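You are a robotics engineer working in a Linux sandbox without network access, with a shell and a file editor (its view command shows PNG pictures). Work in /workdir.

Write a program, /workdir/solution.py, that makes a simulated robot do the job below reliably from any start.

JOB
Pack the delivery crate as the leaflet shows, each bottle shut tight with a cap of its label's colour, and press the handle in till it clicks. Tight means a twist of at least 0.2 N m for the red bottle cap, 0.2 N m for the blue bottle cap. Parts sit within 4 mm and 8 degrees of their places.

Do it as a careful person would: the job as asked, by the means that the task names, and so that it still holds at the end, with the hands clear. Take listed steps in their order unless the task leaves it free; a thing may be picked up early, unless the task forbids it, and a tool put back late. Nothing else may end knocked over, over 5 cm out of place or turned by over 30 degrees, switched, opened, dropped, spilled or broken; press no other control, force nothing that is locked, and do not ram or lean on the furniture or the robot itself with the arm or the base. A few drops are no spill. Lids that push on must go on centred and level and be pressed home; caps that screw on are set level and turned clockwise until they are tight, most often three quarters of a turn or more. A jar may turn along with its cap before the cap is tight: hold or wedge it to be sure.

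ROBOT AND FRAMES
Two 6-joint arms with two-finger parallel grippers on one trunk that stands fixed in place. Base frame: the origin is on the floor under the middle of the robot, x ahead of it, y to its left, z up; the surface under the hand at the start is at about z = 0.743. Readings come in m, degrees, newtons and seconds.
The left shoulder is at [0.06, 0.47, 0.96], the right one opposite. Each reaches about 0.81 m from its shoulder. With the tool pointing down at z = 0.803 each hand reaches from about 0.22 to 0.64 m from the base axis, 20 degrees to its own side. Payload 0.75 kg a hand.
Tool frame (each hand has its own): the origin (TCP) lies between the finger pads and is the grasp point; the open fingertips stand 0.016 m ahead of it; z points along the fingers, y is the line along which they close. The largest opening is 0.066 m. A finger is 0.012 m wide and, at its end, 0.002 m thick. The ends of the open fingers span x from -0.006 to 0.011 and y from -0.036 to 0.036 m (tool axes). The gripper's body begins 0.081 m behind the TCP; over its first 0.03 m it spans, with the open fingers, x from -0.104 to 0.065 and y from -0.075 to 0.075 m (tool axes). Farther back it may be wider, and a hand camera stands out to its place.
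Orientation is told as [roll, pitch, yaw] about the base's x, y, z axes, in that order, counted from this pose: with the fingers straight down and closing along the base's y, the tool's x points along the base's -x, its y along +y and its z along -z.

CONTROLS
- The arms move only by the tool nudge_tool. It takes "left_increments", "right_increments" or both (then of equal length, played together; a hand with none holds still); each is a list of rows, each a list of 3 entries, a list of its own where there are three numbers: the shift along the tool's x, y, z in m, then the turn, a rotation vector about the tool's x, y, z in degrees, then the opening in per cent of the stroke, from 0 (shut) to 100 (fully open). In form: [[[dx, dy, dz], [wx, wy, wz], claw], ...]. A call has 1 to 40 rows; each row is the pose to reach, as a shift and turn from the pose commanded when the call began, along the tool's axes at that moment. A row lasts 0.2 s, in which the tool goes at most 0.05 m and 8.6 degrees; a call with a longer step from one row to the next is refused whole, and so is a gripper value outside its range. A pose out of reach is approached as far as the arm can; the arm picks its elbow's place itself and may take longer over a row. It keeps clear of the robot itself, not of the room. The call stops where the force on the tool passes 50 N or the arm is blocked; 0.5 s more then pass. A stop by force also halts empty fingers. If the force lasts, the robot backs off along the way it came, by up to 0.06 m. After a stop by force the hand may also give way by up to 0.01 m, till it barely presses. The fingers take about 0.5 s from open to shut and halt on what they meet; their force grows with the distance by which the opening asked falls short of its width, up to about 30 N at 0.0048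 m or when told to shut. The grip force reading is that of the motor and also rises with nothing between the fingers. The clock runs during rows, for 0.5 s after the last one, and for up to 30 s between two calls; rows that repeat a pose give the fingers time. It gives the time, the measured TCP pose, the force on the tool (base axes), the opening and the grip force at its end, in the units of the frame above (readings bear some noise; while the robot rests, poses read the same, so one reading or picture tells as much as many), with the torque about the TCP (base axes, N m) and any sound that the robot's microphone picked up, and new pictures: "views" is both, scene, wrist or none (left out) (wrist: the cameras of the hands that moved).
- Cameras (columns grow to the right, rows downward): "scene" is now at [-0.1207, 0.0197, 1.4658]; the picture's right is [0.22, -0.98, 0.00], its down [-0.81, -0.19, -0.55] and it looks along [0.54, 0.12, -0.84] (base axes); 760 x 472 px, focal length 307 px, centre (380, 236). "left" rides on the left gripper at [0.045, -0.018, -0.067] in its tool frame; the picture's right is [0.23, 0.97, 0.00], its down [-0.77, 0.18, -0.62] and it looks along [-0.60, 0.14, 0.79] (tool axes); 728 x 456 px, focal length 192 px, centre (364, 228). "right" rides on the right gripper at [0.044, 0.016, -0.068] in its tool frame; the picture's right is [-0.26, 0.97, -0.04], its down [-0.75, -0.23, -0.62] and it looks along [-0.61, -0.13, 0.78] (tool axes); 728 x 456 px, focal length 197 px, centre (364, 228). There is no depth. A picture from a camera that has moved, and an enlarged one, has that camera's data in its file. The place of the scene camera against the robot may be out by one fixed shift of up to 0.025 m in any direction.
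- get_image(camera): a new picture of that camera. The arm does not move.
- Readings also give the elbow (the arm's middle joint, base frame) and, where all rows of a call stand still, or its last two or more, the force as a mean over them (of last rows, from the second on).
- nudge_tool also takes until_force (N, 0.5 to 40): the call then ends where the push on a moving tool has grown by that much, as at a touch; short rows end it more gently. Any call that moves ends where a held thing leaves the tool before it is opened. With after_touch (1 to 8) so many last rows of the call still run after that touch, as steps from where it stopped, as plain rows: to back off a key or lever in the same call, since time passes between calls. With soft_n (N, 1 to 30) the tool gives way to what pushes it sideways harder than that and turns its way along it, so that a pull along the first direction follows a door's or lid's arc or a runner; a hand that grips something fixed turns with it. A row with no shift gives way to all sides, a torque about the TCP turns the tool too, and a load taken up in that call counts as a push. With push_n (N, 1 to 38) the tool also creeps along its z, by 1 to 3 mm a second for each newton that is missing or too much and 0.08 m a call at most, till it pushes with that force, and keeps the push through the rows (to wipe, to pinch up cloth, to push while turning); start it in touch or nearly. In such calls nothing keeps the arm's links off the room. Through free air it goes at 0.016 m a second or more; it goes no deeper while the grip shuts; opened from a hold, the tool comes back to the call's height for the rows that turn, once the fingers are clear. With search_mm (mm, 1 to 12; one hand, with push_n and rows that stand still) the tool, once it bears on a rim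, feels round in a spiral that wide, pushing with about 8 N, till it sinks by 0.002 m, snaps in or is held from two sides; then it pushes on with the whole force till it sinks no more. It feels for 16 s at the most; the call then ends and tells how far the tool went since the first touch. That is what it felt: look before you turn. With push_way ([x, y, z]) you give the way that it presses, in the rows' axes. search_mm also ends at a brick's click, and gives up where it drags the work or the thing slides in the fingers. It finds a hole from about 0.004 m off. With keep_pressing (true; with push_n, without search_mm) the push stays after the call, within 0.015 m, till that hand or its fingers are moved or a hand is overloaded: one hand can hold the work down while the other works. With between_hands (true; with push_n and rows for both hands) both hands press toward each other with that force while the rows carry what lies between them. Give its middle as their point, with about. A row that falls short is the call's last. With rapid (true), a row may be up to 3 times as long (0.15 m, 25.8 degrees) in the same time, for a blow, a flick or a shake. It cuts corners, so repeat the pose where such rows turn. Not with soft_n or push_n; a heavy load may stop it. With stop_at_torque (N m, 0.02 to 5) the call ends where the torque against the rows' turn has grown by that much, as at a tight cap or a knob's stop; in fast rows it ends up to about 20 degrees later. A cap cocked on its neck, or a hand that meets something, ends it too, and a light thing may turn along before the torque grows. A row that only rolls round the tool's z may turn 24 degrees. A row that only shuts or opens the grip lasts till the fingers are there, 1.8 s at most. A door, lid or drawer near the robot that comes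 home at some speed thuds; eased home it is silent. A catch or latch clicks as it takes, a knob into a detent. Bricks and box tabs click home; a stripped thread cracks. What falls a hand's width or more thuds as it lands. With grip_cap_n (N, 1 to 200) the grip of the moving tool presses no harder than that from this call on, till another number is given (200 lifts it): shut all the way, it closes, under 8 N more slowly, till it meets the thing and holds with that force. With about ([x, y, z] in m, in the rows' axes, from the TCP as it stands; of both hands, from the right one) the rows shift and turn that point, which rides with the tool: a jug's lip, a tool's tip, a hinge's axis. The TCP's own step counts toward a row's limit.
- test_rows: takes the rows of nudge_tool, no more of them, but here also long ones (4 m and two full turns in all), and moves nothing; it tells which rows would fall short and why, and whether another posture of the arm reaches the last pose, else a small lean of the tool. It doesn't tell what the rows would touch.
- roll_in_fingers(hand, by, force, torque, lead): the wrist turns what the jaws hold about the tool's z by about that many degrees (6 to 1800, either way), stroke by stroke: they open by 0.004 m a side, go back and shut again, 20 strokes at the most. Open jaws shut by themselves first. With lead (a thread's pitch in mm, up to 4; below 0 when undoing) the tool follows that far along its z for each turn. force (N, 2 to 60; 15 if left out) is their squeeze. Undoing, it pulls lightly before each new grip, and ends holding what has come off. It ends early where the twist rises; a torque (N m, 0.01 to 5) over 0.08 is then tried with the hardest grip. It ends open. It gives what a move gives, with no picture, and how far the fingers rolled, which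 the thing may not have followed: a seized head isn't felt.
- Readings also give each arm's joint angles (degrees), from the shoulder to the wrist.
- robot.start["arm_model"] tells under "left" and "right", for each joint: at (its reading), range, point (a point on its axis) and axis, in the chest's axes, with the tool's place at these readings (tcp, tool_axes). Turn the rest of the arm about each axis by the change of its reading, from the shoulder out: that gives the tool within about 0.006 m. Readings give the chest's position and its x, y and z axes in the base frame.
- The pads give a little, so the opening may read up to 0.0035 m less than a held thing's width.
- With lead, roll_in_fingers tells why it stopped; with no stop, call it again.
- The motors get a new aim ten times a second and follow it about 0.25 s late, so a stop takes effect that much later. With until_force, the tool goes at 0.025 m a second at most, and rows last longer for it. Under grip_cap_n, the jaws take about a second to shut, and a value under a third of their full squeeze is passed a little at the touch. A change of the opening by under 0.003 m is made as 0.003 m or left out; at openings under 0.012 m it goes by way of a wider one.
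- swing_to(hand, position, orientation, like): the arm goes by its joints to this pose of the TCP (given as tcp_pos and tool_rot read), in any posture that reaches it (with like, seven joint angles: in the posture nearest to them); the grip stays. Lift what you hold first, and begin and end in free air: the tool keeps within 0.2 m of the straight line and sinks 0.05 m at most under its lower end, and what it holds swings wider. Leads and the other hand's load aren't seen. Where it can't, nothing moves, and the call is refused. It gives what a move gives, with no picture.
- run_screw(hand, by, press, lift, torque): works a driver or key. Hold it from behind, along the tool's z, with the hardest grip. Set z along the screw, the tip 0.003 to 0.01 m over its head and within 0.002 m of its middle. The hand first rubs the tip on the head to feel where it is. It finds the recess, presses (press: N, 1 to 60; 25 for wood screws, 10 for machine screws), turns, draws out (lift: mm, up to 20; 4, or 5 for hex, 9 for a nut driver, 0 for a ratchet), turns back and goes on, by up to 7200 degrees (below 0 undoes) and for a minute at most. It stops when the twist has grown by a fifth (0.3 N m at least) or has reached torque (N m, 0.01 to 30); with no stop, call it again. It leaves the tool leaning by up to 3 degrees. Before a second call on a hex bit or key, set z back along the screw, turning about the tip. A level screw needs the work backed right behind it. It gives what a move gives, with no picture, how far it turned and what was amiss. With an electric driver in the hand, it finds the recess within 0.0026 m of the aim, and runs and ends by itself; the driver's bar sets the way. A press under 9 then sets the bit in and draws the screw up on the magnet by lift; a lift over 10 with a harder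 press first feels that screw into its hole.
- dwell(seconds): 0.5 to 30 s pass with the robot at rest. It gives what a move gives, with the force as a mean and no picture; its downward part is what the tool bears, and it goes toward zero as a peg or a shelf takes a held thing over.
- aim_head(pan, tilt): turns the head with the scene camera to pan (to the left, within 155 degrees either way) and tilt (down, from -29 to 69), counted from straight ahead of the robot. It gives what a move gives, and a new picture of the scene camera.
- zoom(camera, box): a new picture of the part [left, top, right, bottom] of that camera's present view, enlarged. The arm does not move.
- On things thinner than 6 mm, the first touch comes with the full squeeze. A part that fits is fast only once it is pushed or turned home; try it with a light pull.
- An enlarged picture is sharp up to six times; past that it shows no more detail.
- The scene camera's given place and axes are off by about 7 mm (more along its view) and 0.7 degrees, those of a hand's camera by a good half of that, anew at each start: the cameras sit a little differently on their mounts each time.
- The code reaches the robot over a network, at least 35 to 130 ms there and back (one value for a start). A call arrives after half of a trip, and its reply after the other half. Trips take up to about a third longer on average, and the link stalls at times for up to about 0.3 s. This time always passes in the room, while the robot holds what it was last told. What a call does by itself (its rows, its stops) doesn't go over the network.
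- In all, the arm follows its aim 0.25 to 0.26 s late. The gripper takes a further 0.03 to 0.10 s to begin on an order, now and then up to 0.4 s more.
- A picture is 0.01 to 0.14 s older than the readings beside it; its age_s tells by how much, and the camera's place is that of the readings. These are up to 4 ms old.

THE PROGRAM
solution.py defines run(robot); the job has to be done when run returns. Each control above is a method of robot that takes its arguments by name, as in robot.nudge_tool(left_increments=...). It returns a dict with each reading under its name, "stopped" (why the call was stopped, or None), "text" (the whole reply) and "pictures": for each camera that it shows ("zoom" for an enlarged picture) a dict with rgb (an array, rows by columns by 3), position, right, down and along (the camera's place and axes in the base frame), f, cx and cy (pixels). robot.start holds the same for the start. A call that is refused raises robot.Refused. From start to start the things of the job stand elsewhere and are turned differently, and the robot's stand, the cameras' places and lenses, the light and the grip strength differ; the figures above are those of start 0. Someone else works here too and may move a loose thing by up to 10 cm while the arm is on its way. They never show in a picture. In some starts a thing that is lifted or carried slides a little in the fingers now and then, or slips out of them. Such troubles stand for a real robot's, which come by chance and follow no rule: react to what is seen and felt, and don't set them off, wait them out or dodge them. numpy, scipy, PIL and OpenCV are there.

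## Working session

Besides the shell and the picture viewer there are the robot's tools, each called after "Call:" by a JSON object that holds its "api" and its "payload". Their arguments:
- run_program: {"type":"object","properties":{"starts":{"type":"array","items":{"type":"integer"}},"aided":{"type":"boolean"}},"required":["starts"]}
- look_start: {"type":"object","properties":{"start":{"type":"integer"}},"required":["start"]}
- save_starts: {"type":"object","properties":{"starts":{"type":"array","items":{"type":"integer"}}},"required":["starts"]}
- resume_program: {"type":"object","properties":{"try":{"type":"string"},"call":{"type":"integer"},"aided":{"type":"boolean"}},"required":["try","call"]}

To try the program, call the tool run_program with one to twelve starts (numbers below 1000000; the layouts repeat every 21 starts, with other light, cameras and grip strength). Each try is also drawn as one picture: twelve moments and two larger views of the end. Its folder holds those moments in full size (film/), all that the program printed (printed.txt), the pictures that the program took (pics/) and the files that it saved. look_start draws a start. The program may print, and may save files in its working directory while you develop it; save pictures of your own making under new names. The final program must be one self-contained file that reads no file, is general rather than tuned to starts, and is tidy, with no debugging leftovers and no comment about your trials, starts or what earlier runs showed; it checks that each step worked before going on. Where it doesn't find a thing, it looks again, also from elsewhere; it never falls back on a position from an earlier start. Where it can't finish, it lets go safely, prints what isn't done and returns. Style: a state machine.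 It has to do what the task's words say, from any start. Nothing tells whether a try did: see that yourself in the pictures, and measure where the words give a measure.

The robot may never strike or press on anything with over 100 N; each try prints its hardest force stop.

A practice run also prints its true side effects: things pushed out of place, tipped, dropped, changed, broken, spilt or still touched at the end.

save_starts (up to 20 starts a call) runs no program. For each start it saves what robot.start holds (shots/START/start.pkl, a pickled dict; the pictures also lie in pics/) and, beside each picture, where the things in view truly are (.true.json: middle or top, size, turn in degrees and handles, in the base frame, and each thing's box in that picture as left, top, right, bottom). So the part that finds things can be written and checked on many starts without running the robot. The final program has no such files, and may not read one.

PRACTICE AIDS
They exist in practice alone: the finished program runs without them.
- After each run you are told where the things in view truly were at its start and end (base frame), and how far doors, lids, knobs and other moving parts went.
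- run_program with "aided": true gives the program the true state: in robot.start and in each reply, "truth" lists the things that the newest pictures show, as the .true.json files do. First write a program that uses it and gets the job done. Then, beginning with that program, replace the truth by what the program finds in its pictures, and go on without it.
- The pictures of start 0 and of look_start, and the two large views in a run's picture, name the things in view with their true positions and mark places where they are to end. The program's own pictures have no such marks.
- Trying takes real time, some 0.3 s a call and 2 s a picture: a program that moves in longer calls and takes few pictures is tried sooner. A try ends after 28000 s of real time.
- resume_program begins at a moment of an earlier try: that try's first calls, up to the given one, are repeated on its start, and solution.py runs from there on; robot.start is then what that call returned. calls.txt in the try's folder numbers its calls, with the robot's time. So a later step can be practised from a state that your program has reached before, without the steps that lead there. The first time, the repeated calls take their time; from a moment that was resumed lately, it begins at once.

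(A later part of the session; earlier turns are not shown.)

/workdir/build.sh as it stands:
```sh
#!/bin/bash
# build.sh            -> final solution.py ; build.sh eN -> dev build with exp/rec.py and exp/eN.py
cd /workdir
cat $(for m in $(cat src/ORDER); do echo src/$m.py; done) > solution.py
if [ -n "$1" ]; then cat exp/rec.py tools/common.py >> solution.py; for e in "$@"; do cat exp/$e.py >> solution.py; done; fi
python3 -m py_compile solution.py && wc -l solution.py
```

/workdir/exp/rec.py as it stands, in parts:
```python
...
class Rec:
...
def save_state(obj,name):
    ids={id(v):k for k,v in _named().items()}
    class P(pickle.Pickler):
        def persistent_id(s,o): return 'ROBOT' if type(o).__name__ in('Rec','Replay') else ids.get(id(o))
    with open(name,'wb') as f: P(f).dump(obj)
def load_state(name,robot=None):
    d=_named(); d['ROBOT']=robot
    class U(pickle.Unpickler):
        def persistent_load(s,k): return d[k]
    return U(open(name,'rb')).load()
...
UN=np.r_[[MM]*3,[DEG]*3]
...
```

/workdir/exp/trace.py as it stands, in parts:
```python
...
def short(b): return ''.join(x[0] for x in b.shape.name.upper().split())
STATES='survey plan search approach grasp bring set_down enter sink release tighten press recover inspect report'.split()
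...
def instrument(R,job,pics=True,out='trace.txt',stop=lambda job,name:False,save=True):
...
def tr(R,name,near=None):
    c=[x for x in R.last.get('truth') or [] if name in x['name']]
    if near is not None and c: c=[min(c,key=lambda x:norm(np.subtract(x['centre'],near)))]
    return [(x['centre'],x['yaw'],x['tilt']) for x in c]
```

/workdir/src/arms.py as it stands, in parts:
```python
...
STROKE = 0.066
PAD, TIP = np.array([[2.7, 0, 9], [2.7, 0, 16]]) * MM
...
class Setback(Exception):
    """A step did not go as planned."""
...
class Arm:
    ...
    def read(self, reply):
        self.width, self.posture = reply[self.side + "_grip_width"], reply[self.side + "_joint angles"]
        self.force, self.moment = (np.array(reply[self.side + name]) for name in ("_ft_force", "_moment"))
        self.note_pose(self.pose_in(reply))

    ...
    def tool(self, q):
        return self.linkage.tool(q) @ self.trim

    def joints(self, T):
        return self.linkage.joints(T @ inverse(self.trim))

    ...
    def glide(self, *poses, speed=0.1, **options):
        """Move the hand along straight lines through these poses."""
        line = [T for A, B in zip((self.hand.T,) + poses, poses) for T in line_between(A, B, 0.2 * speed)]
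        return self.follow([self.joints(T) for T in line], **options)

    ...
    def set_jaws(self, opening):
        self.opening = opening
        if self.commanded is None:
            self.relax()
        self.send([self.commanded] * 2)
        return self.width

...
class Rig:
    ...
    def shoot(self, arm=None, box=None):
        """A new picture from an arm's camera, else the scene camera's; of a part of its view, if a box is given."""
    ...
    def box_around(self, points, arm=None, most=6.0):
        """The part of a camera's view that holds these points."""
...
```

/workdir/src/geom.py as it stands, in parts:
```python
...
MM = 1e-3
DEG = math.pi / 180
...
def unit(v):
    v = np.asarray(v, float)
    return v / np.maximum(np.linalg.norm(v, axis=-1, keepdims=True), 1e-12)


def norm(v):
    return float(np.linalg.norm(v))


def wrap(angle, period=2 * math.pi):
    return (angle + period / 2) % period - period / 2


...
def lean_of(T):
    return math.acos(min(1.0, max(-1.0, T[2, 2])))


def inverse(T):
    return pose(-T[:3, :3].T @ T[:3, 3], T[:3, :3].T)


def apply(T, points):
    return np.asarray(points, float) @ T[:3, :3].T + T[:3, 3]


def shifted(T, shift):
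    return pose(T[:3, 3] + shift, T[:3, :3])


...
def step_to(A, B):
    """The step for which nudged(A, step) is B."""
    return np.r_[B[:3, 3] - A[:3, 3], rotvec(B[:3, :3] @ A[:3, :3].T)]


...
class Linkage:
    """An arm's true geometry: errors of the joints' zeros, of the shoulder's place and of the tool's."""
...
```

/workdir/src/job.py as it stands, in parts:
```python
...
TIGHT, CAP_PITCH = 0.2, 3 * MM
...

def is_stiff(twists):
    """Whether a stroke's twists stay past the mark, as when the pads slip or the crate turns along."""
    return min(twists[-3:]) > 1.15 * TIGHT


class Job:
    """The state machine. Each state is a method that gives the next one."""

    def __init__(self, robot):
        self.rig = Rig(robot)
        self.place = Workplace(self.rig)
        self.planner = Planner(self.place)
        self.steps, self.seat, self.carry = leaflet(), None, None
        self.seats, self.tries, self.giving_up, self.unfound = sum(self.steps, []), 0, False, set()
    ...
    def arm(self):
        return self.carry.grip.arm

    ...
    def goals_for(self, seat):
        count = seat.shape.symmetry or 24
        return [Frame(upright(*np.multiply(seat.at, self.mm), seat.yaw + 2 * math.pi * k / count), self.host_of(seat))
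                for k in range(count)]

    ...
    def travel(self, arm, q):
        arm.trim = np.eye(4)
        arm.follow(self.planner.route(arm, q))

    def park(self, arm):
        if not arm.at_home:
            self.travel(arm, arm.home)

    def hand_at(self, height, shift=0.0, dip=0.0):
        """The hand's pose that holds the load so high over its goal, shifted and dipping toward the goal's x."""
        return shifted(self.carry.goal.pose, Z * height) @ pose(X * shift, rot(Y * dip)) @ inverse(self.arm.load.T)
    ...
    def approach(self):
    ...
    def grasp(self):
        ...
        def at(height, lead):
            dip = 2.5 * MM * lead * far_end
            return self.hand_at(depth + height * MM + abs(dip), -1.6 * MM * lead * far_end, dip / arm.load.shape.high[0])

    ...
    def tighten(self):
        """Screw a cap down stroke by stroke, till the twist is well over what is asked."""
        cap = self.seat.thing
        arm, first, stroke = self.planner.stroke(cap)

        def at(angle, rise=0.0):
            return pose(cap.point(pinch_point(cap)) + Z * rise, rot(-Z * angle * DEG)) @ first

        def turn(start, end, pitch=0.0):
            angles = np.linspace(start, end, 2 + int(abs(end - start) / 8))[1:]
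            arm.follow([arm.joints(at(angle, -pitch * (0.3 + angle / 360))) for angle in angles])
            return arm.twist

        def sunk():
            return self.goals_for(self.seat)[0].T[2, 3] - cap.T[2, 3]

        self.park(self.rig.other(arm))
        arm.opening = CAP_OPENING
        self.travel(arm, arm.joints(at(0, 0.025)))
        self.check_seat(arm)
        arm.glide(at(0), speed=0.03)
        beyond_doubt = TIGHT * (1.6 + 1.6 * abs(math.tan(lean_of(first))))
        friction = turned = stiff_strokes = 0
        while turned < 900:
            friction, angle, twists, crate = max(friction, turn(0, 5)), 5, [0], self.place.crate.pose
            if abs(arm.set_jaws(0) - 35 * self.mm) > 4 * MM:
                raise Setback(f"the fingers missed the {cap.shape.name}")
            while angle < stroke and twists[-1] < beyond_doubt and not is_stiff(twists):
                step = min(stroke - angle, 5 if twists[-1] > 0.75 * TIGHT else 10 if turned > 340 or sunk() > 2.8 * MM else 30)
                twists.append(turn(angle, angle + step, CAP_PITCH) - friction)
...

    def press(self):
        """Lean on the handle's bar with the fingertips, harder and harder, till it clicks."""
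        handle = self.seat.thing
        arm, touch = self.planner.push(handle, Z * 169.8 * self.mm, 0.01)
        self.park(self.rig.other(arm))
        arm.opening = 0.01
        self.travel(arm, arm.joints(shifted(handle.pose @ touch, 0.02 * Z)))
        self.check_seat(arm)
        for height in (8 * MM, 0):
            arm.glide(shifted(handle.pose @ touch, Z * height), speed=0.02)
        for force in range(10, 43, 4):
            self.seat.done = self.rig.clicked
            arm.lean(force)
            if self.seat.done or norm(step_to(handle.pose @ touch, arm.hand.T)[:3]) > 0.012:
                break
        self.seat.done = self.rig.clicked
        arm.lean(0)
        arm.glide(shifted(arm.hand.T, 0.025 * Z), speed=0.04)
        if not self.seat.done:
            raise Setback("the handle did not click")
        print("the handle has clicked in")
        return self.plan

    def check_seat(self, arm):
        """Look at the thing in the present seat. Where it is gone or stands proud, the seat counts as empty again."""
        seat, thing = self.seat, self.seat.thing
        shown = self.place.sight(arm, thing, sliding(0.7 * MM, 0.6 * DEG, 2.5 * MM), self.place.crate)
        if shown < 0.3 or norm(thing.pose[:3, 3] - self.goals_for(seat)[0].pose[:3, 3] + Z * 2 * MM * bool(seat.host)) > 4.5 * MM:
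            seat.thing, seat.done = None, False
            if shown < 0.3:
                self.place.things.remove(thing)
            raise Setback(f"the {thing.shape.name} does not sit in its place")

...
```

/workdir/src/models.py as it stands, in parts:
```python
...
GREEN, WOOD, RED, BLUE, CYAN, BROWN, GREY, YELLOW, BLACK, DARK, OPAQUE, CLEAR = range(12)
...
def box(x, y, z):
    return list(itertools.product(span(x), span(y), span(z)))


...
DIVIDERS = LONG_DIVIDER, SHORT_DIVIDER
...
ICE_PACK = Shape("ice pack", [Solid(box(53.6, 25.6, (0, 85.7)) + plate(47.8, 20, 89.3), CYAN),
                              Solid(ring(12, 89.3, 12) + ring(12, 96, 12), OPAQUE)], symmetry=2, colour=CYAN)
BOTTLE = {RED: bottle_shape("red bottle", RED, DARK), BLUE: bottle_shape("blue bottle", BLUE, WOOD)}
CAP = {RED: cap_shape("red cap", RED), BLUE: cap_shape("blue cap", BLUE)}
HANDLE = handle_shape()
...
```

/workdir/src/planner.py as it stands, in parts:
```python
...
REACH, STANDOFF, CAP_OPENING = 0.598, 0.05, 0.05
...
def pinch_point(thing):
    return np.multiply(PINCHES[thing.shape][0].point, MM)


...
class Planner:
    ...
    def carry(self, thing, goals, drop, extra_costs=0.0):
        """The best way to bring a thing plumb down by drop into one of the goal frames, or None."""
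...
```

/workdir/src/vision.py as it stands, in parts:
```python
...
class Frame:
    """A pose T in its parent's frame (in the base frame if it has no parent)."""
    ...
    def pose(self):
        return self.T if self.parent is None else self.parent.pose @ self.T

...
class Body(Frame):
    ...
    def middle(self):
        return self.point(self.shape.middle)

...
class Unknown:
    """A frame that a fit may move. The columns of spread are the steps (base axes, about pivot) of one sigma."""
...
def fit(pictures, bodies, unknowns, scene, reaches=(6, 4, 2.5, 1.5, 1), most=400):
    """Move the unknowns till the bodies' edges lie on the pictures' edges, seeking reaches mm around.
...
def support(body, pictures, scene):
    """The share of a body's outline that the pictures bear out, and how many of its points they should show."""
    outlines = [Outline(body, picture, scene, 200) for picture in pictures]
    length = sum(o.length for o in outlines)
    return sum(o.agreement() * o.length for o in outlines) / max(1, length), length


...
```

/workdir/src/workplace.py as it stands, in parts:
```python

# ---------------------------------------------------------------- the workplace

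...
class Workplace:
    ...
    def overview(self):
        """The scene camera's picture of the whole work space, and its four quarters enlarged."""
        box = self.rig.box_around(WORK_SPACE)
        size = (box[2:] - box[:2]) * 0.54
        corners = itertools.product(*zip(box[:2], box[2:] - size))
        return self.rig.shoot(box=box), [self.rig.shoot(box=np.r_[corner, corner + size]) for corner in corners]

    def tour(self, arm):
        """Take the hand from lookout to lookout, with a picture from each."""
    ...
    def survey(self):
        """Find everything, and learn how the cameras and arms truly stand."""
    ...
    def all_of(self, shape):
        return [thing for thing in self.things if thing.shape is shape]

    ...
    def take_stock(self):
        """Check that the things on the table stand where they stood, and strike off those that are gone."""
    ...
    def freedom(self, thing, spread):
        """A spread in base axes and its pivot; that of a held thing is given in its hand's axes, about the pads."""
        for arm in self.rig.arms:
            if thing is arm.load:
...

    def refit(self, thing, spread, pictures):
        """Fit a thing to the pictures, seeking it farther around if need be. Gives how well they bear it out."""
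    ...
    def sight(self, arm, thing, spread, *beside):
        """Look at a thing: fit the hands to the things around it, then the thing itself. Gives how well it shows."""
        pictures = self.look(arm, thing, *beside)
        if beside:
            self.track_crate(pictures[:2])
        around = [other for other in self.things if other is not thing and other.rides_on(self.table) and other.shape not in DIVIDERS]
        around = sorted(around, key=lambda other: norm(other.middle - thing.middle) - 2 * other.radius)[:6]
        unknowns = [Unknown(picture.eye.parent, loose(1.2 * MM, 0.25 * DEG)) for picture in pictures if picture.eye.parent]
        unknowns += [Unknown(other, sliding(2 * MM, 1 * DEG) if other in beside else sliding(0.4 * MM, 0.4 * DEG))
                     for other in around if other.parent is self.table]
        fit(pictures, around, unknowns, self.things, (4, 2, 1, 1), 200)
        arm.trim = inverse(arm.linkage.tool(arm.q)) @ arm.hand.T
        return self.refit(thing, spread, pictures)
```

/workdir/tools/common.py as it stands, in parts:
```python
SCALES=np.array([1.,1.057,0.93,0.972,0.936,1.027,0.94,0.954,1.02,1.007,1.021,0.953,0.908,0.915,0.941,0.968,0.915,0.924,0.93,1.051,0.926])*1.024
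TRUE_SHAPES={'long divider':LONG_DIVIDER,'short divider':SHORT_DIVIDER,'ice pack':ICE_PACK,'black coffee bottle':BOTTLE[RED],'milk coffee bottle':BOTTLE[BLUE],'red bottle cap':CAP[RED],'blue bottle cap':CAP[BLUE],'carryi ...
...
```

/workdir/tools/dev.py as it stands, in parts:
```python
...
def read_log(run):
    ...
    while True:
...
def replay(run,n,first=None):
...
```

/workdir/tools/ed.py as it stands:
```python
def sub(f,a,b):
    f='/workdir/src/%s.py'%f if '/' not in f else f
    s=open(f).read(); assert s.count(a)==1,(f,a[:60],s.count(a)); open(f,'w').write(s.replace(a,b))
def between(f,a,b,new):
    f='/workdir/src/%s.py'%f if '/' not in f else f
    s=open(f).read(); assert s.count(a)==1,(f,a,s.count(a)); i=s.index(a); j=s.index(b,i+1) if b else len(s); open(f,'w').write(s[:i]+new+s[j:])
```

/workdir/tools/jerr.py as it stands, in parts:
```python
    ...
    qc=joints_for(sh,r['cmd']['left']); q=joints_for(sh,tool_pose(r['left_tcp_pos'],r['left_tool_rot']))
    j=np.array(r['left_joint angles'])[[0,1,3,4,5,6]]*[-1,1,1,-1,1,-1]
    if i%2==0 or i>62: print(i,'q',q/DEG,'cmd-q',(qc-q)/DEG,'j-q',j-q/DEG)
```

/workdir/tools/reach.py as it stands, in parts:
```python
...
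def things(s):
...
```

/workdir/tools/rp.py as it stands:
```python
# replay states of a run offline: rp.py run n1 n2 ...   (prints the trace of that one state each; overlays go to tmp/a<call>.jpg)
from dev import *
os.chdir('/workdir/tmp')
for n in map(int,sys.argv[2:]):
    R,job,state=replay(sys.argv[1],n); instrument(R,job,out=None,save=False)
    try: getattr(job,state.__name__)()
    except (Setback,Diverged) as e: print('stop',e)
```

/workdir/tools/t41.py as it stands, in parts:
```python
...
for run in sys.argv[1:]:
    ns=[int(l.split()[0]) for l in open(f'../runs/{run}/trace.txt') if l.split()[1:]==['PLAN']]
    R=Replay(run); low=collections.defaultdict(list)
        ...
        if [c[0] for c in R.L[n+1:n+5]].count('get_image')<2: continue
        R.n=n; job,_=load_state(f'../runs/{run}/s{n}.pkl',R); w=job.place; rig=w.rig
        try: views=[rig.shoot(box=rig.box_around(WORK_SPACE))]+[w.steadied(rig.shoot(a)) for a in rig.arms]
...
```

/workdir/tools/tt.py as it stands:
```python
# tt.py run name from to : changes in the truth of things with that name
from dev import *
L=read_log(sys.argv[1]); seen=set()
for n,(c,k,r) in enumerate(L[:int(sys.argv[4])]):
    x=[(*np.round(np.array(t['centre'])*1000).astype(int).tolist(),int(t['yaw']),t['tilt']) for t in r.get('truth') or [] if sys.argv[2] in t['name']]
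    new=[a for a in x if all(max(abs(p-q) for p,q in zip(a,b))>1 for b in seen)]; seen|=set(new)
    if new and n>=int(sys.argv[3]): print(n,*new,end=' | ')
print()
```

View /workdir/tmp/f5.jpg

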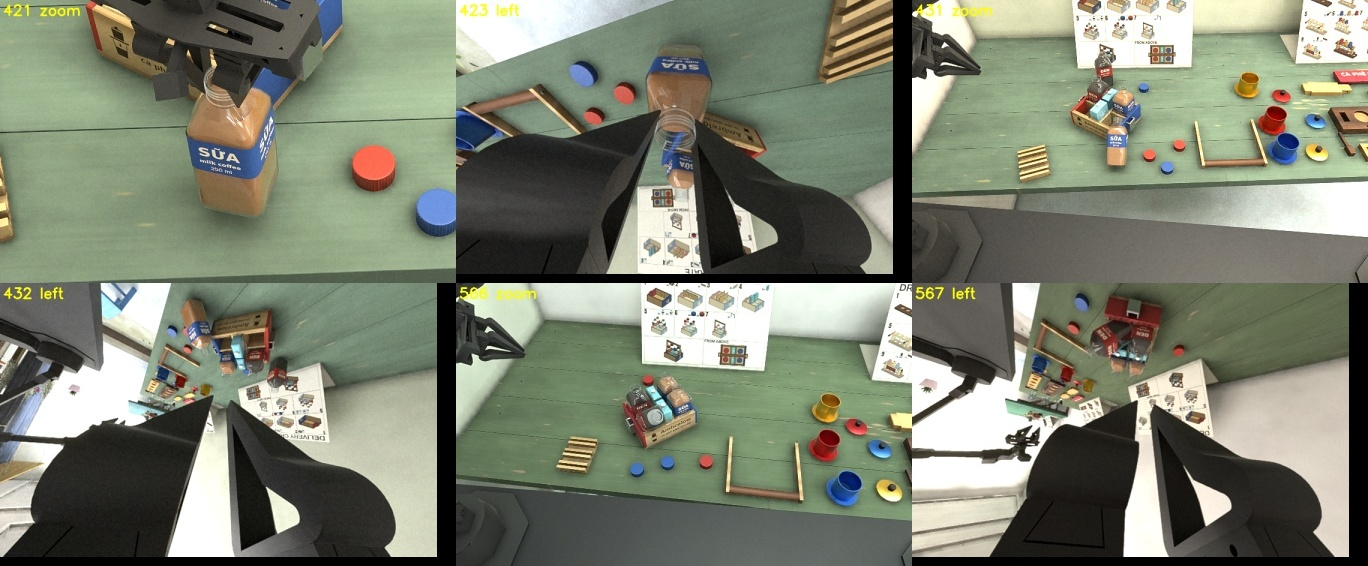

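```bash
cd /workdir/tools; cat > t42.py <<'EOF'
# quality of the grasps of a kind: t42.py BB,RB run...
from dev import *
import glob
kinds=sys.argv[1].split(',')
for run in sorted(os.path.basename(d) for p in sys.argv[2:] for d in glob.glob(f'../runs/{p}*')):
    lines=[l.split() for l in open(f'../runs/{run}/trace.txt')]; L=None; out=[]
    for i,l in enumerate(lines):
        if l[1:]!=['GRASP']: continue
        n=int(l[0]); job,_=load_state(f'../runs/{run}/s{n}.pkl'); c=job.carry; t=c.thing
        if short(t) not in kinds: continue
        L=L or read_log(run); T=t.pose@c.grip.T; sc=SCALES[int(run.split('start')[1])%21]
        def tru(k): return min((x for x in L[k][2]['truth'] if TRUE_SHAPES.get(x['name']) is t.shape),key=lambda x:norm(x['centre']-t.middle))
        y=T[:3,1]; x=np.cross(y,-Z); d=np.subtract(tru(n+2)['centre'],tru(n)['centre'])/MM; side=c.grip.arm.side
        s='%s t%.0f w%.1f mv(%.0f,%.0f) tl%d,%d'%(short(t)[0],np.sign(T[2,0])*(lean_of(T)/DEG-180),L[n+2][2][side+'_grip_width']/MM-c.grip.width/MM/t.scale*sc,d@x,d@y,tru(n+2)['tilt'],tru(n+3)['tilt'])
        a=c.grip.arm; a.read(L[n+1][2]); e=(a.hand.T[:3,3]-T[:3,3])/MM; s+=' e(%.0f,%.0f,%.0f)'%(e@x,e@y,e[2])
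        if os.path.exists(f'../runs/{run}/s{n+7}.pkl'):
            j2,_=load_state(f'../runs/{run}/s{n+7}.pkl'); u=j2.carry.thing; p=(apply(u.T,pinch_point(u)*u.scale)-PAD)/MM; s+=' x%.0f'%p[0]
        out.append(s.replace('-0,','0,').replace('-0)','0)'))
    print(run[-2:],' | '.join(out))
EOF
python3 t42.py RB,BB 026 030
```

```text
t0 B t30 w-3.8 mv(0,0) tl0,0 e(1,0,0) x-1 | B t40 w-3.8 mv(-1,0) tl0,0 e(1,1,-1) x-2 | R t20 w-3.8 mv(-1,0) tl0,0 e(2,-1,-1) x-1 | R t30 w-3.8 mv(0,1) tl0,0 e(1,3,-1) x-1
t1 B t30 w-3.7 mv(-3,-2) tl0,0 e(1,-1,-1) x0 | B t50 w-3.1 mv(0,1) tl0,0 e(0,0,-1) x-0 | R t30 w-3.7 mv(-1,-1) tl0,0 e(0,1,-1) x1 | R t20 w-4.0 mv(-1,-1) tl1,1 e(0,0,0) x-0 | R t40 w-4.0 mv(-1,1) tl0,1 e(0,1,-2) x0 | R t50 w-4.0 mv(0,0) tl0,1 e(1,1,0) x-0
t2 B t20 w-3.8 mv(0,0) tl0,0 e(0,1,0) x0 | B t20 w-3.8 mv(-1,-2) tl0,1 e(0,0,-1) x2 | R t20 w-3.8 mv(0,0) tl0,1 e(1,0,-1) x-1 | R t10 w-3.8 mv(0,0) tl0,1 e(0,0,1) x1 | R t60 w-4.1 mv(0,1) tl0,1 e(1,-1,-1) x0
t4 
10 R t30 w-4.0 mv(1,1) tl0,1 e(-2,0,1) x3 | R t40 w-4.0 mv(0,1) tl0,0 e(1,0,-1) x1 | B t30 w-4.0 mv(-2,1) tl0,0 e(0,1,1) x0 | B t30 w-4.0 mv(-1,-1) tl0,0 e(1,-1,2) x0 | R t30 w-4.0 mv(-1,0) tl0,1 e(1,1,0) x-0
11 B t30 w-4.1 mv(-1,0) tl0,1 e(1,0,0) x2 | R t30 w-3.8 mv(-3,1) tl1,1 e(1,0,-1) x-3 | B t50 w-4.1 mv(-1,0) tl0,1 e(0,-1,0) x1 | R t40 w-3.8 mv(-9,0) tl1,1 e(1,0,-1) x-6
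12 B t20 w-3.7 mv(-1,0) tl0,0 e(-1,1,0) x2 | R t10 w-3.3 mv(-1,-1) tl0,1 e(1,0,-1) x-1 | B t40 w-3.7 mv(0,1) tl0,0 e(0,2,-1) x1 | B t10 w-3.9 mv(-3,-1) tl1,1 e(1,-2,-2) x-2
t5 B t20 w-3.9 mv(0,0) tl0,1 e(1,0,-1) x-1 | R t20 w-3.9 mv(-2,-3) tl0,1 e(0,-1,0) x0 | B t30 w-4.2 mv(-3,-2) tl0,1 e(0,-1,0) x0 | R t30 w-4.2 mv(0,0) tl0,1 e(0,-1,-1) x0
t6 B t30 w-3.7 mv(0,0) tl0,0 e(1,1,1) x-0 | B t40 w-3.7 mv(0,0) tl0,1 e(1,-2,-1) x1 | R t-0 w-3.7 mv(0,0) tl0,0 e(1,0,0) x-1 | R t40 w-3.7 mv(0,0) tl0,0 e(0,0,-1) | R t40 w-4.0 mv(-7,-2) tl5,5 e(3,0,-9) x-7
t7 R t30 w-3.6 mv(-1,-1) tl0,0 e(0,0,-1) x3 | R t20 w-3.1 mv(-1,-1) tl0,0 e(0,1,0) x2 | B t30 w-3.8 mv(0,0) tl0,0 e(0,1,0) x1 | B t40 w-3.6 mv(-1,-1) tl0,1 e(0,-1,1) x0
t8 B t30 w-3.7 mv(0,-1) tl0,0 e(1,-2,0) x0 | B t40 w-4.2 mv(-1,0) tl0,1 e(0,-1,-1) x0 | R t10 w-3.5 mv(0,0) tl0,0 e(0,1,-1) x-2 | R t20 w-3.7 mv(1,-1) tl0,0 e(0,0,0) x2 | R t-50 w-3.9 mv(1,0) tl0,1 e(0,0,1) x-1 | R t50 w-4.2 mv(0,1) tl0,1 e(1,1,-1) x0Traceback (most recent call last):
  File "/workdir/tools/t42.py", line 13, in <module>
    y=T[:3,1]; x=np.cross(y,-Z); d=np.subtract(tru(n+2)['centre'],tru(n)['centre'])/MM; side=c.grip.arm.side
                                               ~~~^^^^^
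  File "/workdir/tools/t42.py", line 12, in tru
    def tru(k): return min((x for x in L[k][2]['truth'] if TRUE_SHAPES.get(x['name']) is t.shape),key=lambda x:norm(x['centre']-t.middle))
                       ~~~^^^^^^^^^^^^^^^^^^^^^^^^^^^^^^^^^^^^^^^^^^^^^^^^^^^^^^^^^^^^^^^^^^^^^^^^^^^^^^^^^^^^^^^^^^^^^^^^^^^^^^^^^^^^^^^^
ValueError: min() iterable argument is empty
```

```bash
cd /workdir; cat > tools/tr.sh <<'EOF'
#!/bin/bash
# tr.sh run from to : trace lines
awk -v a=$2 -v b=$3 '{n=0; for(i=1;i<=NF&&$i~/^-?[0-9]+$/;i++)n=$i; if(n>=a&&n<=b)print}' /workdir/runs/$1/trace.txt | cut -c1-170
EOF
chmod +x tools/tr.sh; tools/tr.sh 030_start8 985 1046; tools/tr.sh 030_start11 620 735; cd tools; python3 tt.py 030_start11 crate 600 800;  python3 tt.py 030_start8 handle 980 1160
```

```text
989 fit 0.66 H[0.2 -1.0 0.5 0 0 0] 
989 GRASP
991 shut 7.6
996 fit 0.68 
996 BRING
997 move off [-0.9 2.5 0.1 0.1 0 -0.2] F [-3 -3 -2] w 7.6
997 APPROACH left H cost 0 open 45 tilt 28 30 (0, 0, 27.5)
1002 fit 0.57 ok H[0 -1.8 -1.0 -0.2 0.4 -0.9] 
1002 GRASP
1004 shut 0
1004 !! SETBACK the fingers missed the handle
1004 RECOVER
1008 shut 7.6
1008 BRING
1009 move off [0.9 13.5 -2.4 0.3 0.3 -0.1] F [-1 0 1] w 7.6
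1009 SET_DOWN
1013 fit 0.70 off [0.2 14.0 -2.0 0.7 -0.4 0.3]
1014 move off [0.4 -0.7 0.7 0.1 0 -0.1] F [-4 -2 1] w 7.6
1015 move off [-0.7 -1.3 -0.6 -0.1 0 0] F [5 2 -1] w 7.6
1015 RELEASE
1022 fit 0.59 off [-0.4 0 -1.0 0 -0.1 0]
1022 PLAN
1025 APPROACH right H cost 4.9 open 45 tilt 0 40 air
1030 fit 0.67 H[-0.3 -1.0 0.4 0 0 0] 
1030 GRASP
1032 shut 7.6
1037 fit 0.72 
1037 BRING
1038 move off [1.0 0.7 0.2 -0.2 0 0.2] F [1 2 -2] w 7.6
1038 APPROACH left H cost 0 open 45 tilt 42 18 (0, 0, 27.5)
1043 fit 0.56 ok H[0.3 -1.5 0.4 0.2 0.1 -1.3] 
1043 GRASP
1045 shut 0
1045 !! SETBACK the fingers missed the handle
1045 RECOVER
-2 2 620 shut 33.0
2 3 22 17 35 53 54 632 fit 0.87 ok C[-1.8 0.8 -2.4] trim [0.8 -0.3 -2.2] off [-0.6 -1.1 -3.1 0 0 0.1]
-3 7 635 shut 33.0
30 44 29 42 50 45 646 fit 0.74 ERR [24 12 0] BC[-7.5 3.5 0.5 0 0 0] C[-1.9 3.1 4.2] off [-8.1 2.3 -2.6 0 0 0.1]
646 !! SETBACK the blue cap does not sit in its place
646 RECOVER
649 PLAN
654 !! shifted IP [2.2 3.7 0]
654 !! shifted IP [2.9 -1.5 0]
654 !! shifted BB [-1.7 3.2 0]
654 !! shifted RB [6.3 4.3 0]
654 !! shifted RB [6.9 -0.9 0]
654 !! shifted SD [4.1 1.4 0]
654 APPROACH right BC cost 1.6 open 66 tilt 30 30 (0, 0, 127)
659 fit 0.62 ERR [20 9 0] BC[-1.0 -0.3 0.4 0 0 0] off [-9.1 2.0 -2.2 0 0 0.1]
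659 GRASP
661 shut 33.3
662 move off [-10.4 3.4 15.6 0 0.5 0.4] F [1 1 -5] w 33.3
666 fit 0.60 ERR [19 7 1] off [-10.2 2.4 16.5 0 0.6 0.7]
666 BRING
667 move off [-3.1 1.2 19.7 -0.1 0.6 0.3] F [-8 -6 -3] w 33.3
667 ENTER
671 fit 0.56 ERR [22 8 -6] BC[1.8 0.2 -4.0 0.5 6.8 0.1] C[-3.0 -3.2 -0.1] trim [2.5 2.6 0.6] off [-1.8 0.1 14.0 0.7 7.6 0.4]
672 move off [-2.8 -0.2 9.6 0 1.4 0] F [5 4 -3] w 33.3
673 move off [-2.6 -0.2 7.8 0 0.8 0.2] F [4 4 -2] w 33.3
674 move off [-2.3 -0.4 -6.5 -0.1 0.7 0.4] F [0 0 0] w 33.3
678 fit 0.96 ERR [18 5 -2] BC[-4.3 0.3 4.5 0.7 1.2 0] C[-1.2 0.7 0] trim [3.2 4.1 0.7] off [-7.9 1.1 -2.3 0.7 1.8 0.4]
678 SINK
679 move off [-2.1 2.4 -3.5 -0.2 0.6 0.4] F [-8 -8 1] w 33.3
680 move off [-1.7 2.0 -3.5 -0.3 0.3 0.5] F [-3 -1 4] w 33.3
684 fit 0.97 ERR [22 5 -2] BC[-0.6 0.1 -0.3 -0.5 4.4 -0.1] C[-6.8 -1.8 2.2] trim [2.3 9.2 1.5] off [-5.2 0.7 -3.8 -0.2 4.7 -2.0]
684 RELEASE
691 fit 0.61 ERR [19 1 -2] BC[-9.3 -5.3 -4.3 0 0 0.1] C[-3.7 4.6 -7.0] trim [4.0 7.6 2.2] off [-9.3 -5.3 -4.3 0 0 0.1]
691 !! SETBACK the blue cap does not sit in its place
691 RECOVER
694 PLAN
699 !! shifted C [8.9 6.7 0]
699 !! shifted IP [9.0 10.0 0]
699 !! shifted IP [8.6 3.3 0]
699 !! shifted BB [3.6 3.7 0]
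699 !! shifted BB [3.9 10.2 0]
699 !! shifted RB [14.2 9.7 0]
699 !! shifted RB [13.7 3.1 0]
699 !! shifted BC [2.7 4.3 0]
699 !! shifted LD [8.8 6.7 0]
699 !! shifted SD [7.0 6.8 0]
699 !! shifted SD [10.7 6.6 0]
699 APPROACH right BC cost 2.0 open 66 tilt 40 40 (0, 0, 127)
704 fit 0.55 ERR [10 -5 -2] BC[-2.0 -2.2 -0.5 0 0 0] off [-13.5 -0.9 -4.8 0 0 -29.9]
704 GRASP
706 shut 33.6
707 move off [-15.7 -1.7 13.1 0 0.5 -30.0] F [0 0 -4] w 33.6
711 fit 0.93 ERR [11 -9 -1] BC[4.8 -1.6 3.1 -0.7 1.8 0] trim [2.2 0.1 0.1] off [-8.0 -3.5 15.2 -0.2 2.6 -26.5]
711 BRING
712 move off [-3.0 -10.8 14.6 -0.2 1.6 -1.4] F [6 4 -4] w 33.6
712 ENTER
716 fit 0.95 ok BC[1.5 -0.4 -0.2 -0.6 -0.6 0.1] C[2.6 19.4 -10.1] off [-0.9 2.3 14.3 -0.7 1.0 9.0]
717 move off [-1.1 0.4 13.4 -0.2 0.6 0.1] F [-5 -5 -1] w 33.6
718 move off [-0.8 -0.2 13.4 -0.2 0.3 0] F [4 4 -2] w 33.3
719 move off [-0.8 -0.3 -3.2 -0.2 0.4 0] F [-1 -2 2] w 33.3
723 fit 0.93 ok off [-0.8 0.1 -3.0 0.5 0.6 0.2]
723 SINK
724 move off [-0.8 0.1 -3.2 0.1 0.5 0] F [3 3 -3] w 33.3
725 move off [-0.7 -0.1 -3.3 0 0.3 0] F [1 1 4] w 33.3
729 fit 0.96 ok off [-0.8 0.1 -3.1 0.5 0.5 0.1]
729 RELEASE
627 (515, 12, 767, -84, 0) | 636 (518, 18, 767, -91, 0) | 637 (522, 20, 767, -96, 0) | 638 (527, 23, 767, -102, 0) | 639 (531, 24, 767, -106, 0) | 640 (535, 25, 767, -111, 0) | 641 (540, 26, 767, -116, 0) | 679 (542, 28, 767, -116, 0) | 712 (547, 30, 767, -112, 0) | 747 (551, 32, 767, -117, 0) | 748 (555, 33, 767, -121, 0) | 
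992 (391, -191, 769, -104, 90) | 997 (300, 0, 1021, -14, 124) | 1009 (413, -177, 759, -100, 90) | 1014 (416, -178, 745, -99, 90) | 1015 (414, -178, 744, -99, 90) | 1032 (414, -180, 744, -100, 90) | 1033 (413, -181, 769, -100, 90) | 1038 (300, 2, 1020, -50, 127) | 1050 (389, -117, 908, -134, 104) | 1051 (449, -178, 761, 173, 90) | 1056 (451, -174, 745, 173, 90) | 1103 (449, -174, 768, 173, 90) | 1108 (401, -162, 841, 84, 88) | 1109 (304, 1, 1018, -5, 143) | 1121 (425, -238, 856, 121, 100) | 1122 (484, -167, 840, -136, 174) | 1127 (484, -160, 825, -135, 180) | 
```

```bash
cd /workdir/tools; cat > t43.py <<'EOF'
# per cap: tilt, mid-thread twist readings range, true angle (cap on bottle) against readings at the end
from dev import *
import glob
for run in sorted((os.path.basename(d) for p in sys.argv[1:] for d in glob.glob(f'../runs/{p}*'))):
    lines=[l.split() for l in open(f'../runs/{run}/trace.txt')]; L=None
    st=[(int(l[0]),l[1],i) for i,l in enumerate(lines) if l[1].lower() in STATES]
    for (n,name,i),(m,_,_) in zip(st,st[1:]):
        if name!='TIGHTEN' or lines[i+1][1]!='stroke': continue
        L=L or read_log(run); job,_=load_state(f'../runs/{run}/s{n}.pkl'); cap=job.seat.thing; side=lines[i+1][2]; a=getattr(job.rig,side); pos=cap.middle; ang=0; prev=None; D=[]; F=[]
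        for k in range(n,m):
            c,arg,r=L[k+1]
            if c!='nudge_tool': continue
            T=r['truth']; C=min((x for x in T if 'cap' in x['name']),key=lambda x:norm(x['centre']-pos)); pos=np.array(C['centre']); B=min((x for x in T if 'coffee' in x['name']),key=lambda x:norm((x['centre']-pos)[:2]))
            y=B['yaw']-C['yaw']; ang+=wrap(y-prev,360) if prev is not None else 0; prev=y; a.read(r)
            (D if a.width<.04 else F).append((ang,a.twist*100))
        D=np.array(D); mid=D[D[:,0]<D[-1,0]-60,1]
        if len(mid): print(run[-2:],'t%s'%lines[i+1][4],'mid %d..%d m%d'%(mid.min(),mid.max(),mid.mean()),' '.join('%d:%d'%tuple(d) for d in D[-7:]))
EOF
python3 t43.py 030
```

```text
10 t35 mid -5..23 m7 486:0 491:-3 491:0 498:13 507:21 518:18 520:74
10 t25 mid -7..16 m4 485:8 495:10 504:12 513:21 518:21 518:3 523:71
10 t20 mid 0..18 m7 506:8 506:-1 516:2 525:11 535:12 545:18 547:66
10 t20 mid -4..13 m5 489:3 497:10 507:21 512:21 517:21 519:45 519:62
11 t35 mid -3..10 m4 495:5 495:29 495:44 495:28 495:41 494:50 495:44
11 t40 mid -7..13 m0 494:17 493:28 494:37 493:11 494:38 494:32 494:45
11 t20 mid 0..8 m3 494:43 494:39 494:37 494:5 494:40 495:47 495:45
11 t10 mid 0..9 m5 468:5 477:17 487:26 492:22 494:43 494:37 494:39
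t5 t15 mid -8..9 m4 400:29 405:31 410:32 411:44 411:2 411:21 411:76
t5 t0 mid 1..7 m5 374:4 384:6 394:19 403:21 408:21 411:36 412:66
t5 t0 mid -4..11 m4 377:3 387:7 397:23 402:26 407:30 411:32 412:72
t5 t0 mid 0..9 m5 379:6 386:10 395:21 400:24 405:26 410:29 411:81
t7 t30 mid 1..25 m12 460:4 470:6 480:14 489:22 494:37 498:32 500:80
t7 t15 mid -1..14 m7 469:13 474:21 474:-2 480:17 489:26 493:28 497:77
t7 t10 mid -1..10 m5 458:0 466:6 476:6 487:5 495:6 505:20 513:66
t7 t0 mid 0..9 m5 445:6 455:7 465:6 475:15 485:18 493:30 498:84
t8 t25 mid 1..25 m9 394:9 404:7 414:19 424:26 428:28 433:34 436:87
t8 t10 mid -2..13 m5 397:4 407:5 416:15 425:26 430:28 435:28 436:71
t8 t10 mid 0..12 m6 401:4 410:8 420:23 425:23 430:24 435:43 435:87
t8 t0 mid 0..10 m7 396:8 407:6 416:16 426:26 431:28 436:31 436:79
t9 t30 mid -6..14 m3 413:24 417:30 417:-3 425:26 430:37 435:32 439:73
t9 t25 mid 0..17 m6 405:12 415:15 420:20 421:14 428:13 438:20 448:56
t9 t15 mid 4..14 m7 400:14 410:25 413:35 418:42 423:39 423:4 425:118
t9 t0 mid 0..12 m6 367:8 377:9 387:5 397:12 406:18 415:33 419:40
```

```bash
cd /workdir; cd tools; export OMP_NUM_THREADS=1; python3 rp.py 030_start8 997; python3 - <<'EOF'
from dev import *
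for run,n in (('030_start8',1002),('030_start8',1043),('030_start8',1072)):
    R,job,_=replay(run,n); c=job.carry; a=job.arm; T=c.thing.pose@c.grip.T
    print(c.grip.T[:3,3]/MM,c.grip.T[:3,2],c.grip.T[:3,1],'q',a.joints(T)/DEG); a.read(R.L[n+1][2]); print('  got',a.q/DEG,step_to(T,a.hand.T)/UN, R.L[n+1][2]['left_joint angles'])
print(job.rig.left.linkage.errors/Linkage.SPREAD); print(job.rig.right.linkage.errors/Linkage.SPREAD)
EOF
cd ../tmp; python3 -c "
import cv2;a=cv2.imread('a1002.jpg');cv2.imwrite('f6.jpg',cv2.resize(a,None,fx=.7,fy=.7,interpolation=cv2.INTER_AREA))"
```

```text
997 APPROACH left H cost 0 open 45 tilt 28 30 (0, 0, 27.5)
1002 fit 0.57 ok H[0 -1.8 -1.0 -0.2 0.4 -0.9] 
[ -2.7    1.   170.16] [-0.   -0.5  -0.87] [ 0.   -0.87  0.5 ] q [-56.46   4.33  88.23  -7.79  59.2  -38.38]
  got [-56.54   4.53  88.37  -7.47  59.02 -38.76] [ 0.5  -0.17 -2.43  0.25 -0.01  0.27] [56.5, 4.7, 0.0, 88.2, 7.6, 59.1, 38.6]
[ -2.31   0.63 170.78] [-0.17 -0.25 -0.95] [ 0.   -0.97  0.26] q [-42.34  16.2   77.05 -40.62  72.05  15.42]
  got [-42.4   16.16  77.38 -40.43  71.8   15.37] [-0.23  0.28 -2.02  0.23 -0.01  0.13] [42.4, 16.3, 0.0, 77.3, 40.5, 71.8, -15.4]
[ 40.94   9.38 168.43] [-0.17 -0.98  0.  ] [ 0.  0. -1.] q [24.87 46.88 77.45  5.11 65.94 26.06]
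  got [24.66 46.83 77.7   5.16 65.98 25.94] [-0.64 -2.1  -0.46 -0.03  0.23 -0.13] [-10.2, -27.1, 0.0, 120.4, 40.8, 74.8, -77.3]
[ 0.38 -0.18  0.04 -0.39  0.55  0.75  0.4   0.05  0.01  0.17  0.34  0.07 -0.1   2.77  0.05]
[-0.2  -0.    0.5   0.35 -0.92  1.21 -0.82 -0.2  -0.01  0.21  0.12 -0.21  0.37 -0.05  0.08]
```

View /workdir/tmp/f6.jpg

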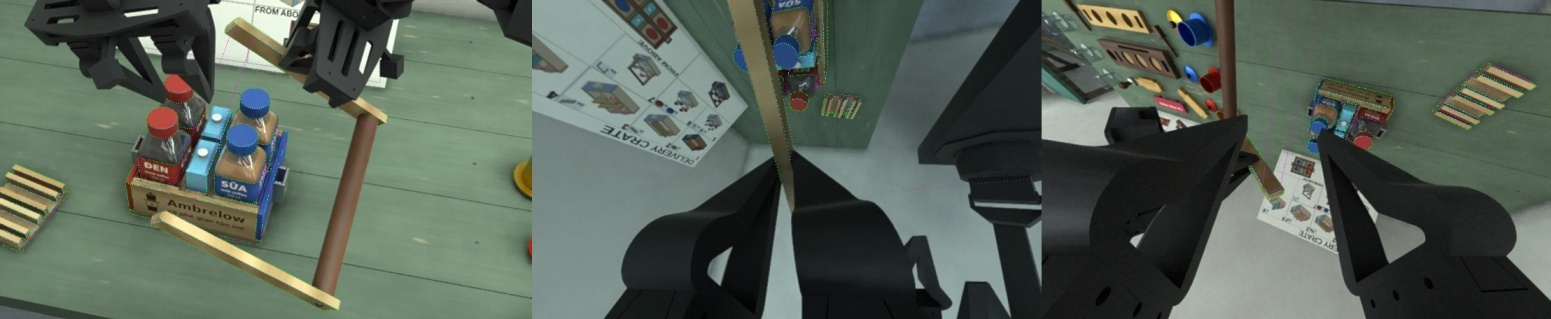

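```bash
cd /workdir
grep -n "APPROACH.*RB" -A6 runs/030_start11/trace.txt | tail -7; cd tools; export OMP_NUM_THREADS=1; n=$(grep "APPROACH.*RB" ../runs/030_start11/trace.txt | tail -1 | cut -d' ' -f1); m=$(grep "APPROACH.*RB" -A4 ../runs/030_start11/trace.txt | grep GRASP | tail -1 | cut -d' ' -f1);  python3 rp.py 030_start11 $n $m >/dev/null; cd ../tmp; python3 -c "
import cv2,numpy as np;a=np.vstack([cv2.imread('a$m.jpg'),cv2.imread('a%d.jpg'%($m+7))]);cv2.imwrite('f7.jpg',cv2.resize(a,None,fx=.85,fy=.85,interpolation=cv2.INTER_AREA))"
```

```text
204:450 APPROACH right RB cost 1.6 open 65 tilt 40 40 (-48, -30.8, 10)
205-455 fit 0.78 
206-455 GRASP
207-457 shut 25.5
208-462 fit 0.99 RB[4.6 -8.9 0.2 -0.7 -0.1 3.7] 
209-462 BRING
210-463 move off [1.3 1.9 69.5 0.1 0.1 0.2] F [1 0 0] w 25.5
```

View /workdir/tmp/f7.jpg

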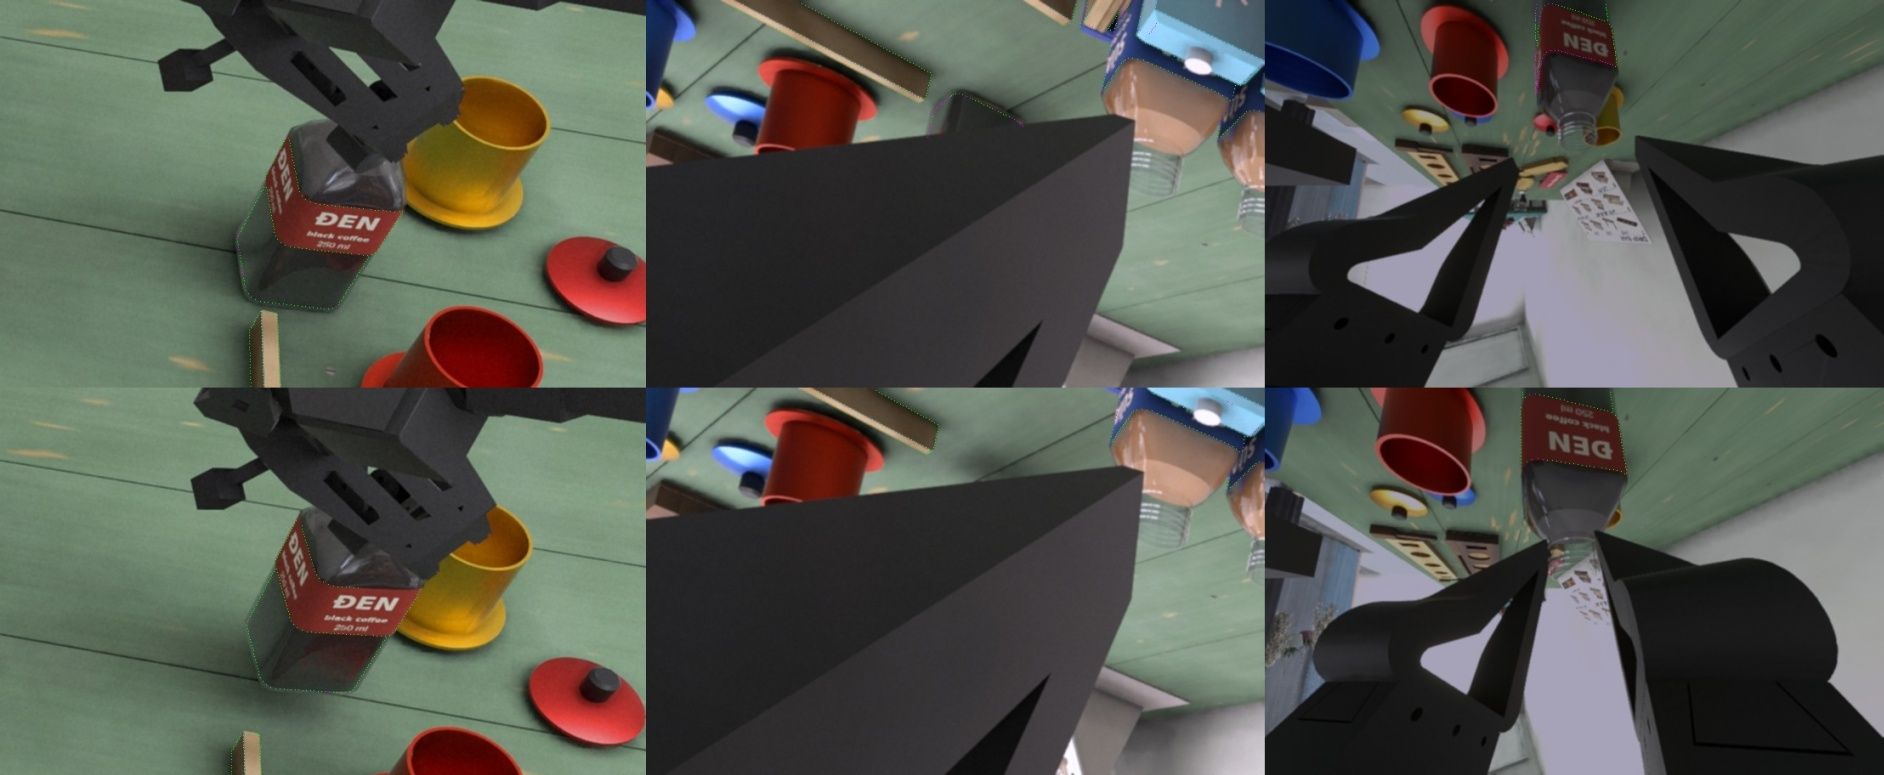

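```bash
cd /workdir; PYTHONPATH=tools python3 - <<'EOF'
from ed import *
between('workplace','''        fit(pictures, around, unknowns, self.things, (4, 2, 1, 1), 200)
        arm.trim''',None,'''        fit(pictures, around, unknowns, self.things, (4, 2, 1), 200)
        if self.refit(thing, spread, pictures) > 0.45:
            fit(pictures, around + [thing], unknowns + [Unknown(thing, *self.freedom(thing, 0.5 * spread))], self.things, (3, 1.5, 1), 200)
        arm.trim = inverse(arm.linkage.tool(arm.q)) @ arm.hand.T
        return support(thing, pictures, self.things)[0]
''')
between('job','def is_stiff(twists):','class Job:','')
between('job','''        beyond_doubt = TIGHT''','    def press(self):','''        crate, friction, turned, stiff, tight = self.place.crate.pose, [], 0, [], False
        while not tight:
            if turned > 900:
                raise Setback(f"the {cap.shape.name} does not get tight")
            friction.append(turn(0, 5))
            if abs(arm.set_jaws(0) - 35 * self.mm) > 4 * MM:
                raise Setback(f"the fingers missed the {cap.shape.name}")
            angle, twist = 5, 0
            while angle < stroke and not tight:
                step = min(stroke - angle, 5 if stiff or twist > 0.6 * TIGHT else 12 if turned > 330 or sunk() > 2.8 * MM else 30)
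                twist = turn(angle, angle + step, CAP_PITCH) - np.mean(friction)
                angle, turned = angle + step, turned + step
                if twist > 1.15 * TIGHT:
                    stiff.append(twist)
                    self.check_seat(arm)
                    tight = twist > 2.5 * TIGHT or len(stiff) > 9 or step_to(crate, self.place.crate.pose)[5] < -2.5 * DEG
            arm.set_jaws(CAP_OPENING)
            self.check_seat(arm)
            if not tight:
                friction.append(-turn(angle, 0))
        arm.glide(at(angle, 0.025), speed=0.05)
        if sunk() < 1.2 * MM and turned < 250:
            raise Setback(f"the {cap.shape.name} binds before it is down")
        print(f"the {cap.shape.name} is tight at {max(stiff):.2f} N m")
        self.seat.done = True
        return self.plan

''')
sub('job','''"""Screw a cap down stroke by stroke, till the twist is well over what is asked."""''','''"""Screw a cap down stroke by stroke, till the twist is far over the mark, or over it while the pads slip or the crate turns."""''')
sub('job','''        if not arm.at_home:
            self.travel(arm, arm.home)
''','''        if not arm.at_home:
            self.travel(arm, arm.home)
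            if not arm.load:
                arm.set_jaws(STROKE)
''')
sub('job','''        if shown < 0.3 or norm(thing.pose[:3, 3] - self.goals_for(seat)[0].pose[:3, 3] + Z * 2 * MM * bool(seat.host)) > 4.5 * MM:
''','''        offset = thing.pose[:3, 3] - self.goals_for(seat)[0].pose[:3, 3]
        if shown < 0.3 or offset[2] > 4 * MM or norm(offset) > (10 if seat.host else 5) * MM:
''')
EOF
cat > exp/e19.py <<'EOF'
def run(robot):
    R=Rec(robot); job=Job(R); instrument(R,job,pics=False,save=False); job.survey(); w=job.place
    rnd=np.random.default_rng(int(w.crate.middle[0]*1e5)); job.seat=job.seats[0]
    for shape in (CAP[RED],CAP[BLUE],DIVIDERS[rnd.integers(2)],ICE_PACK,BOTTLE[RED],BOTTLE[BLUE],HANDLE):
        try:
            t=w.all_of(shape)[0]; job.carry=job.planner.carry(t,[Frame(t.T,w.table)],.03)
            if not job.carry: continue
            job.approach(); job.grasp(); a=job.arm; T=a.hand.T
            way=(w.crate.middle-t.middle)*(1,1,0); f=min(1,rnd.uniform(0,.16)/norm(way)); h=rnd.uniform(.05,.07)
            job.travel(a,a.joints(shifted(T,way*f+Z*h))); a.opening=STROKE; a.load=None; w.things.remove(t)
            a.glide(shifted(a.hand.T,unit(way)*.05+Z*.03),speed=.12); a.set_jaws(STROKE); a.glide(shifted(a.hand.T,Z*.04-unit(a.hand.T[:3,3]-a.shoulder)*.03)); job.park(a)
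        except Setback as e:
            for a in job.rig.arms:
                if a.load: w.things.remove(a.load); a.load=None
                a.set_jaws(STROKE); job.park(a)
    save_state((job,'search'),'drop.pkl'); open('n.txt','w').write(str(R.n))
    w.take_stock(); w.overview()
    for a in job.rig.arms: job.rig.shoot(a)
    for a in job.rig.arms: list(w.tour(a))
    for t in R.truth:
        if t['name'] in TRUE_SHAPES and all(norm(b.middle-t['centre'])>.01 for b in w.things): w.rig.shoot(None,w.rig.box_around(np.array(box(.12,.12,.08))+t['centre']))
EOF
./build.sh trace e19; rm -rf runs/030*/pics runs/02[6-9]*/pics
```

```text
2221 solution.py
```

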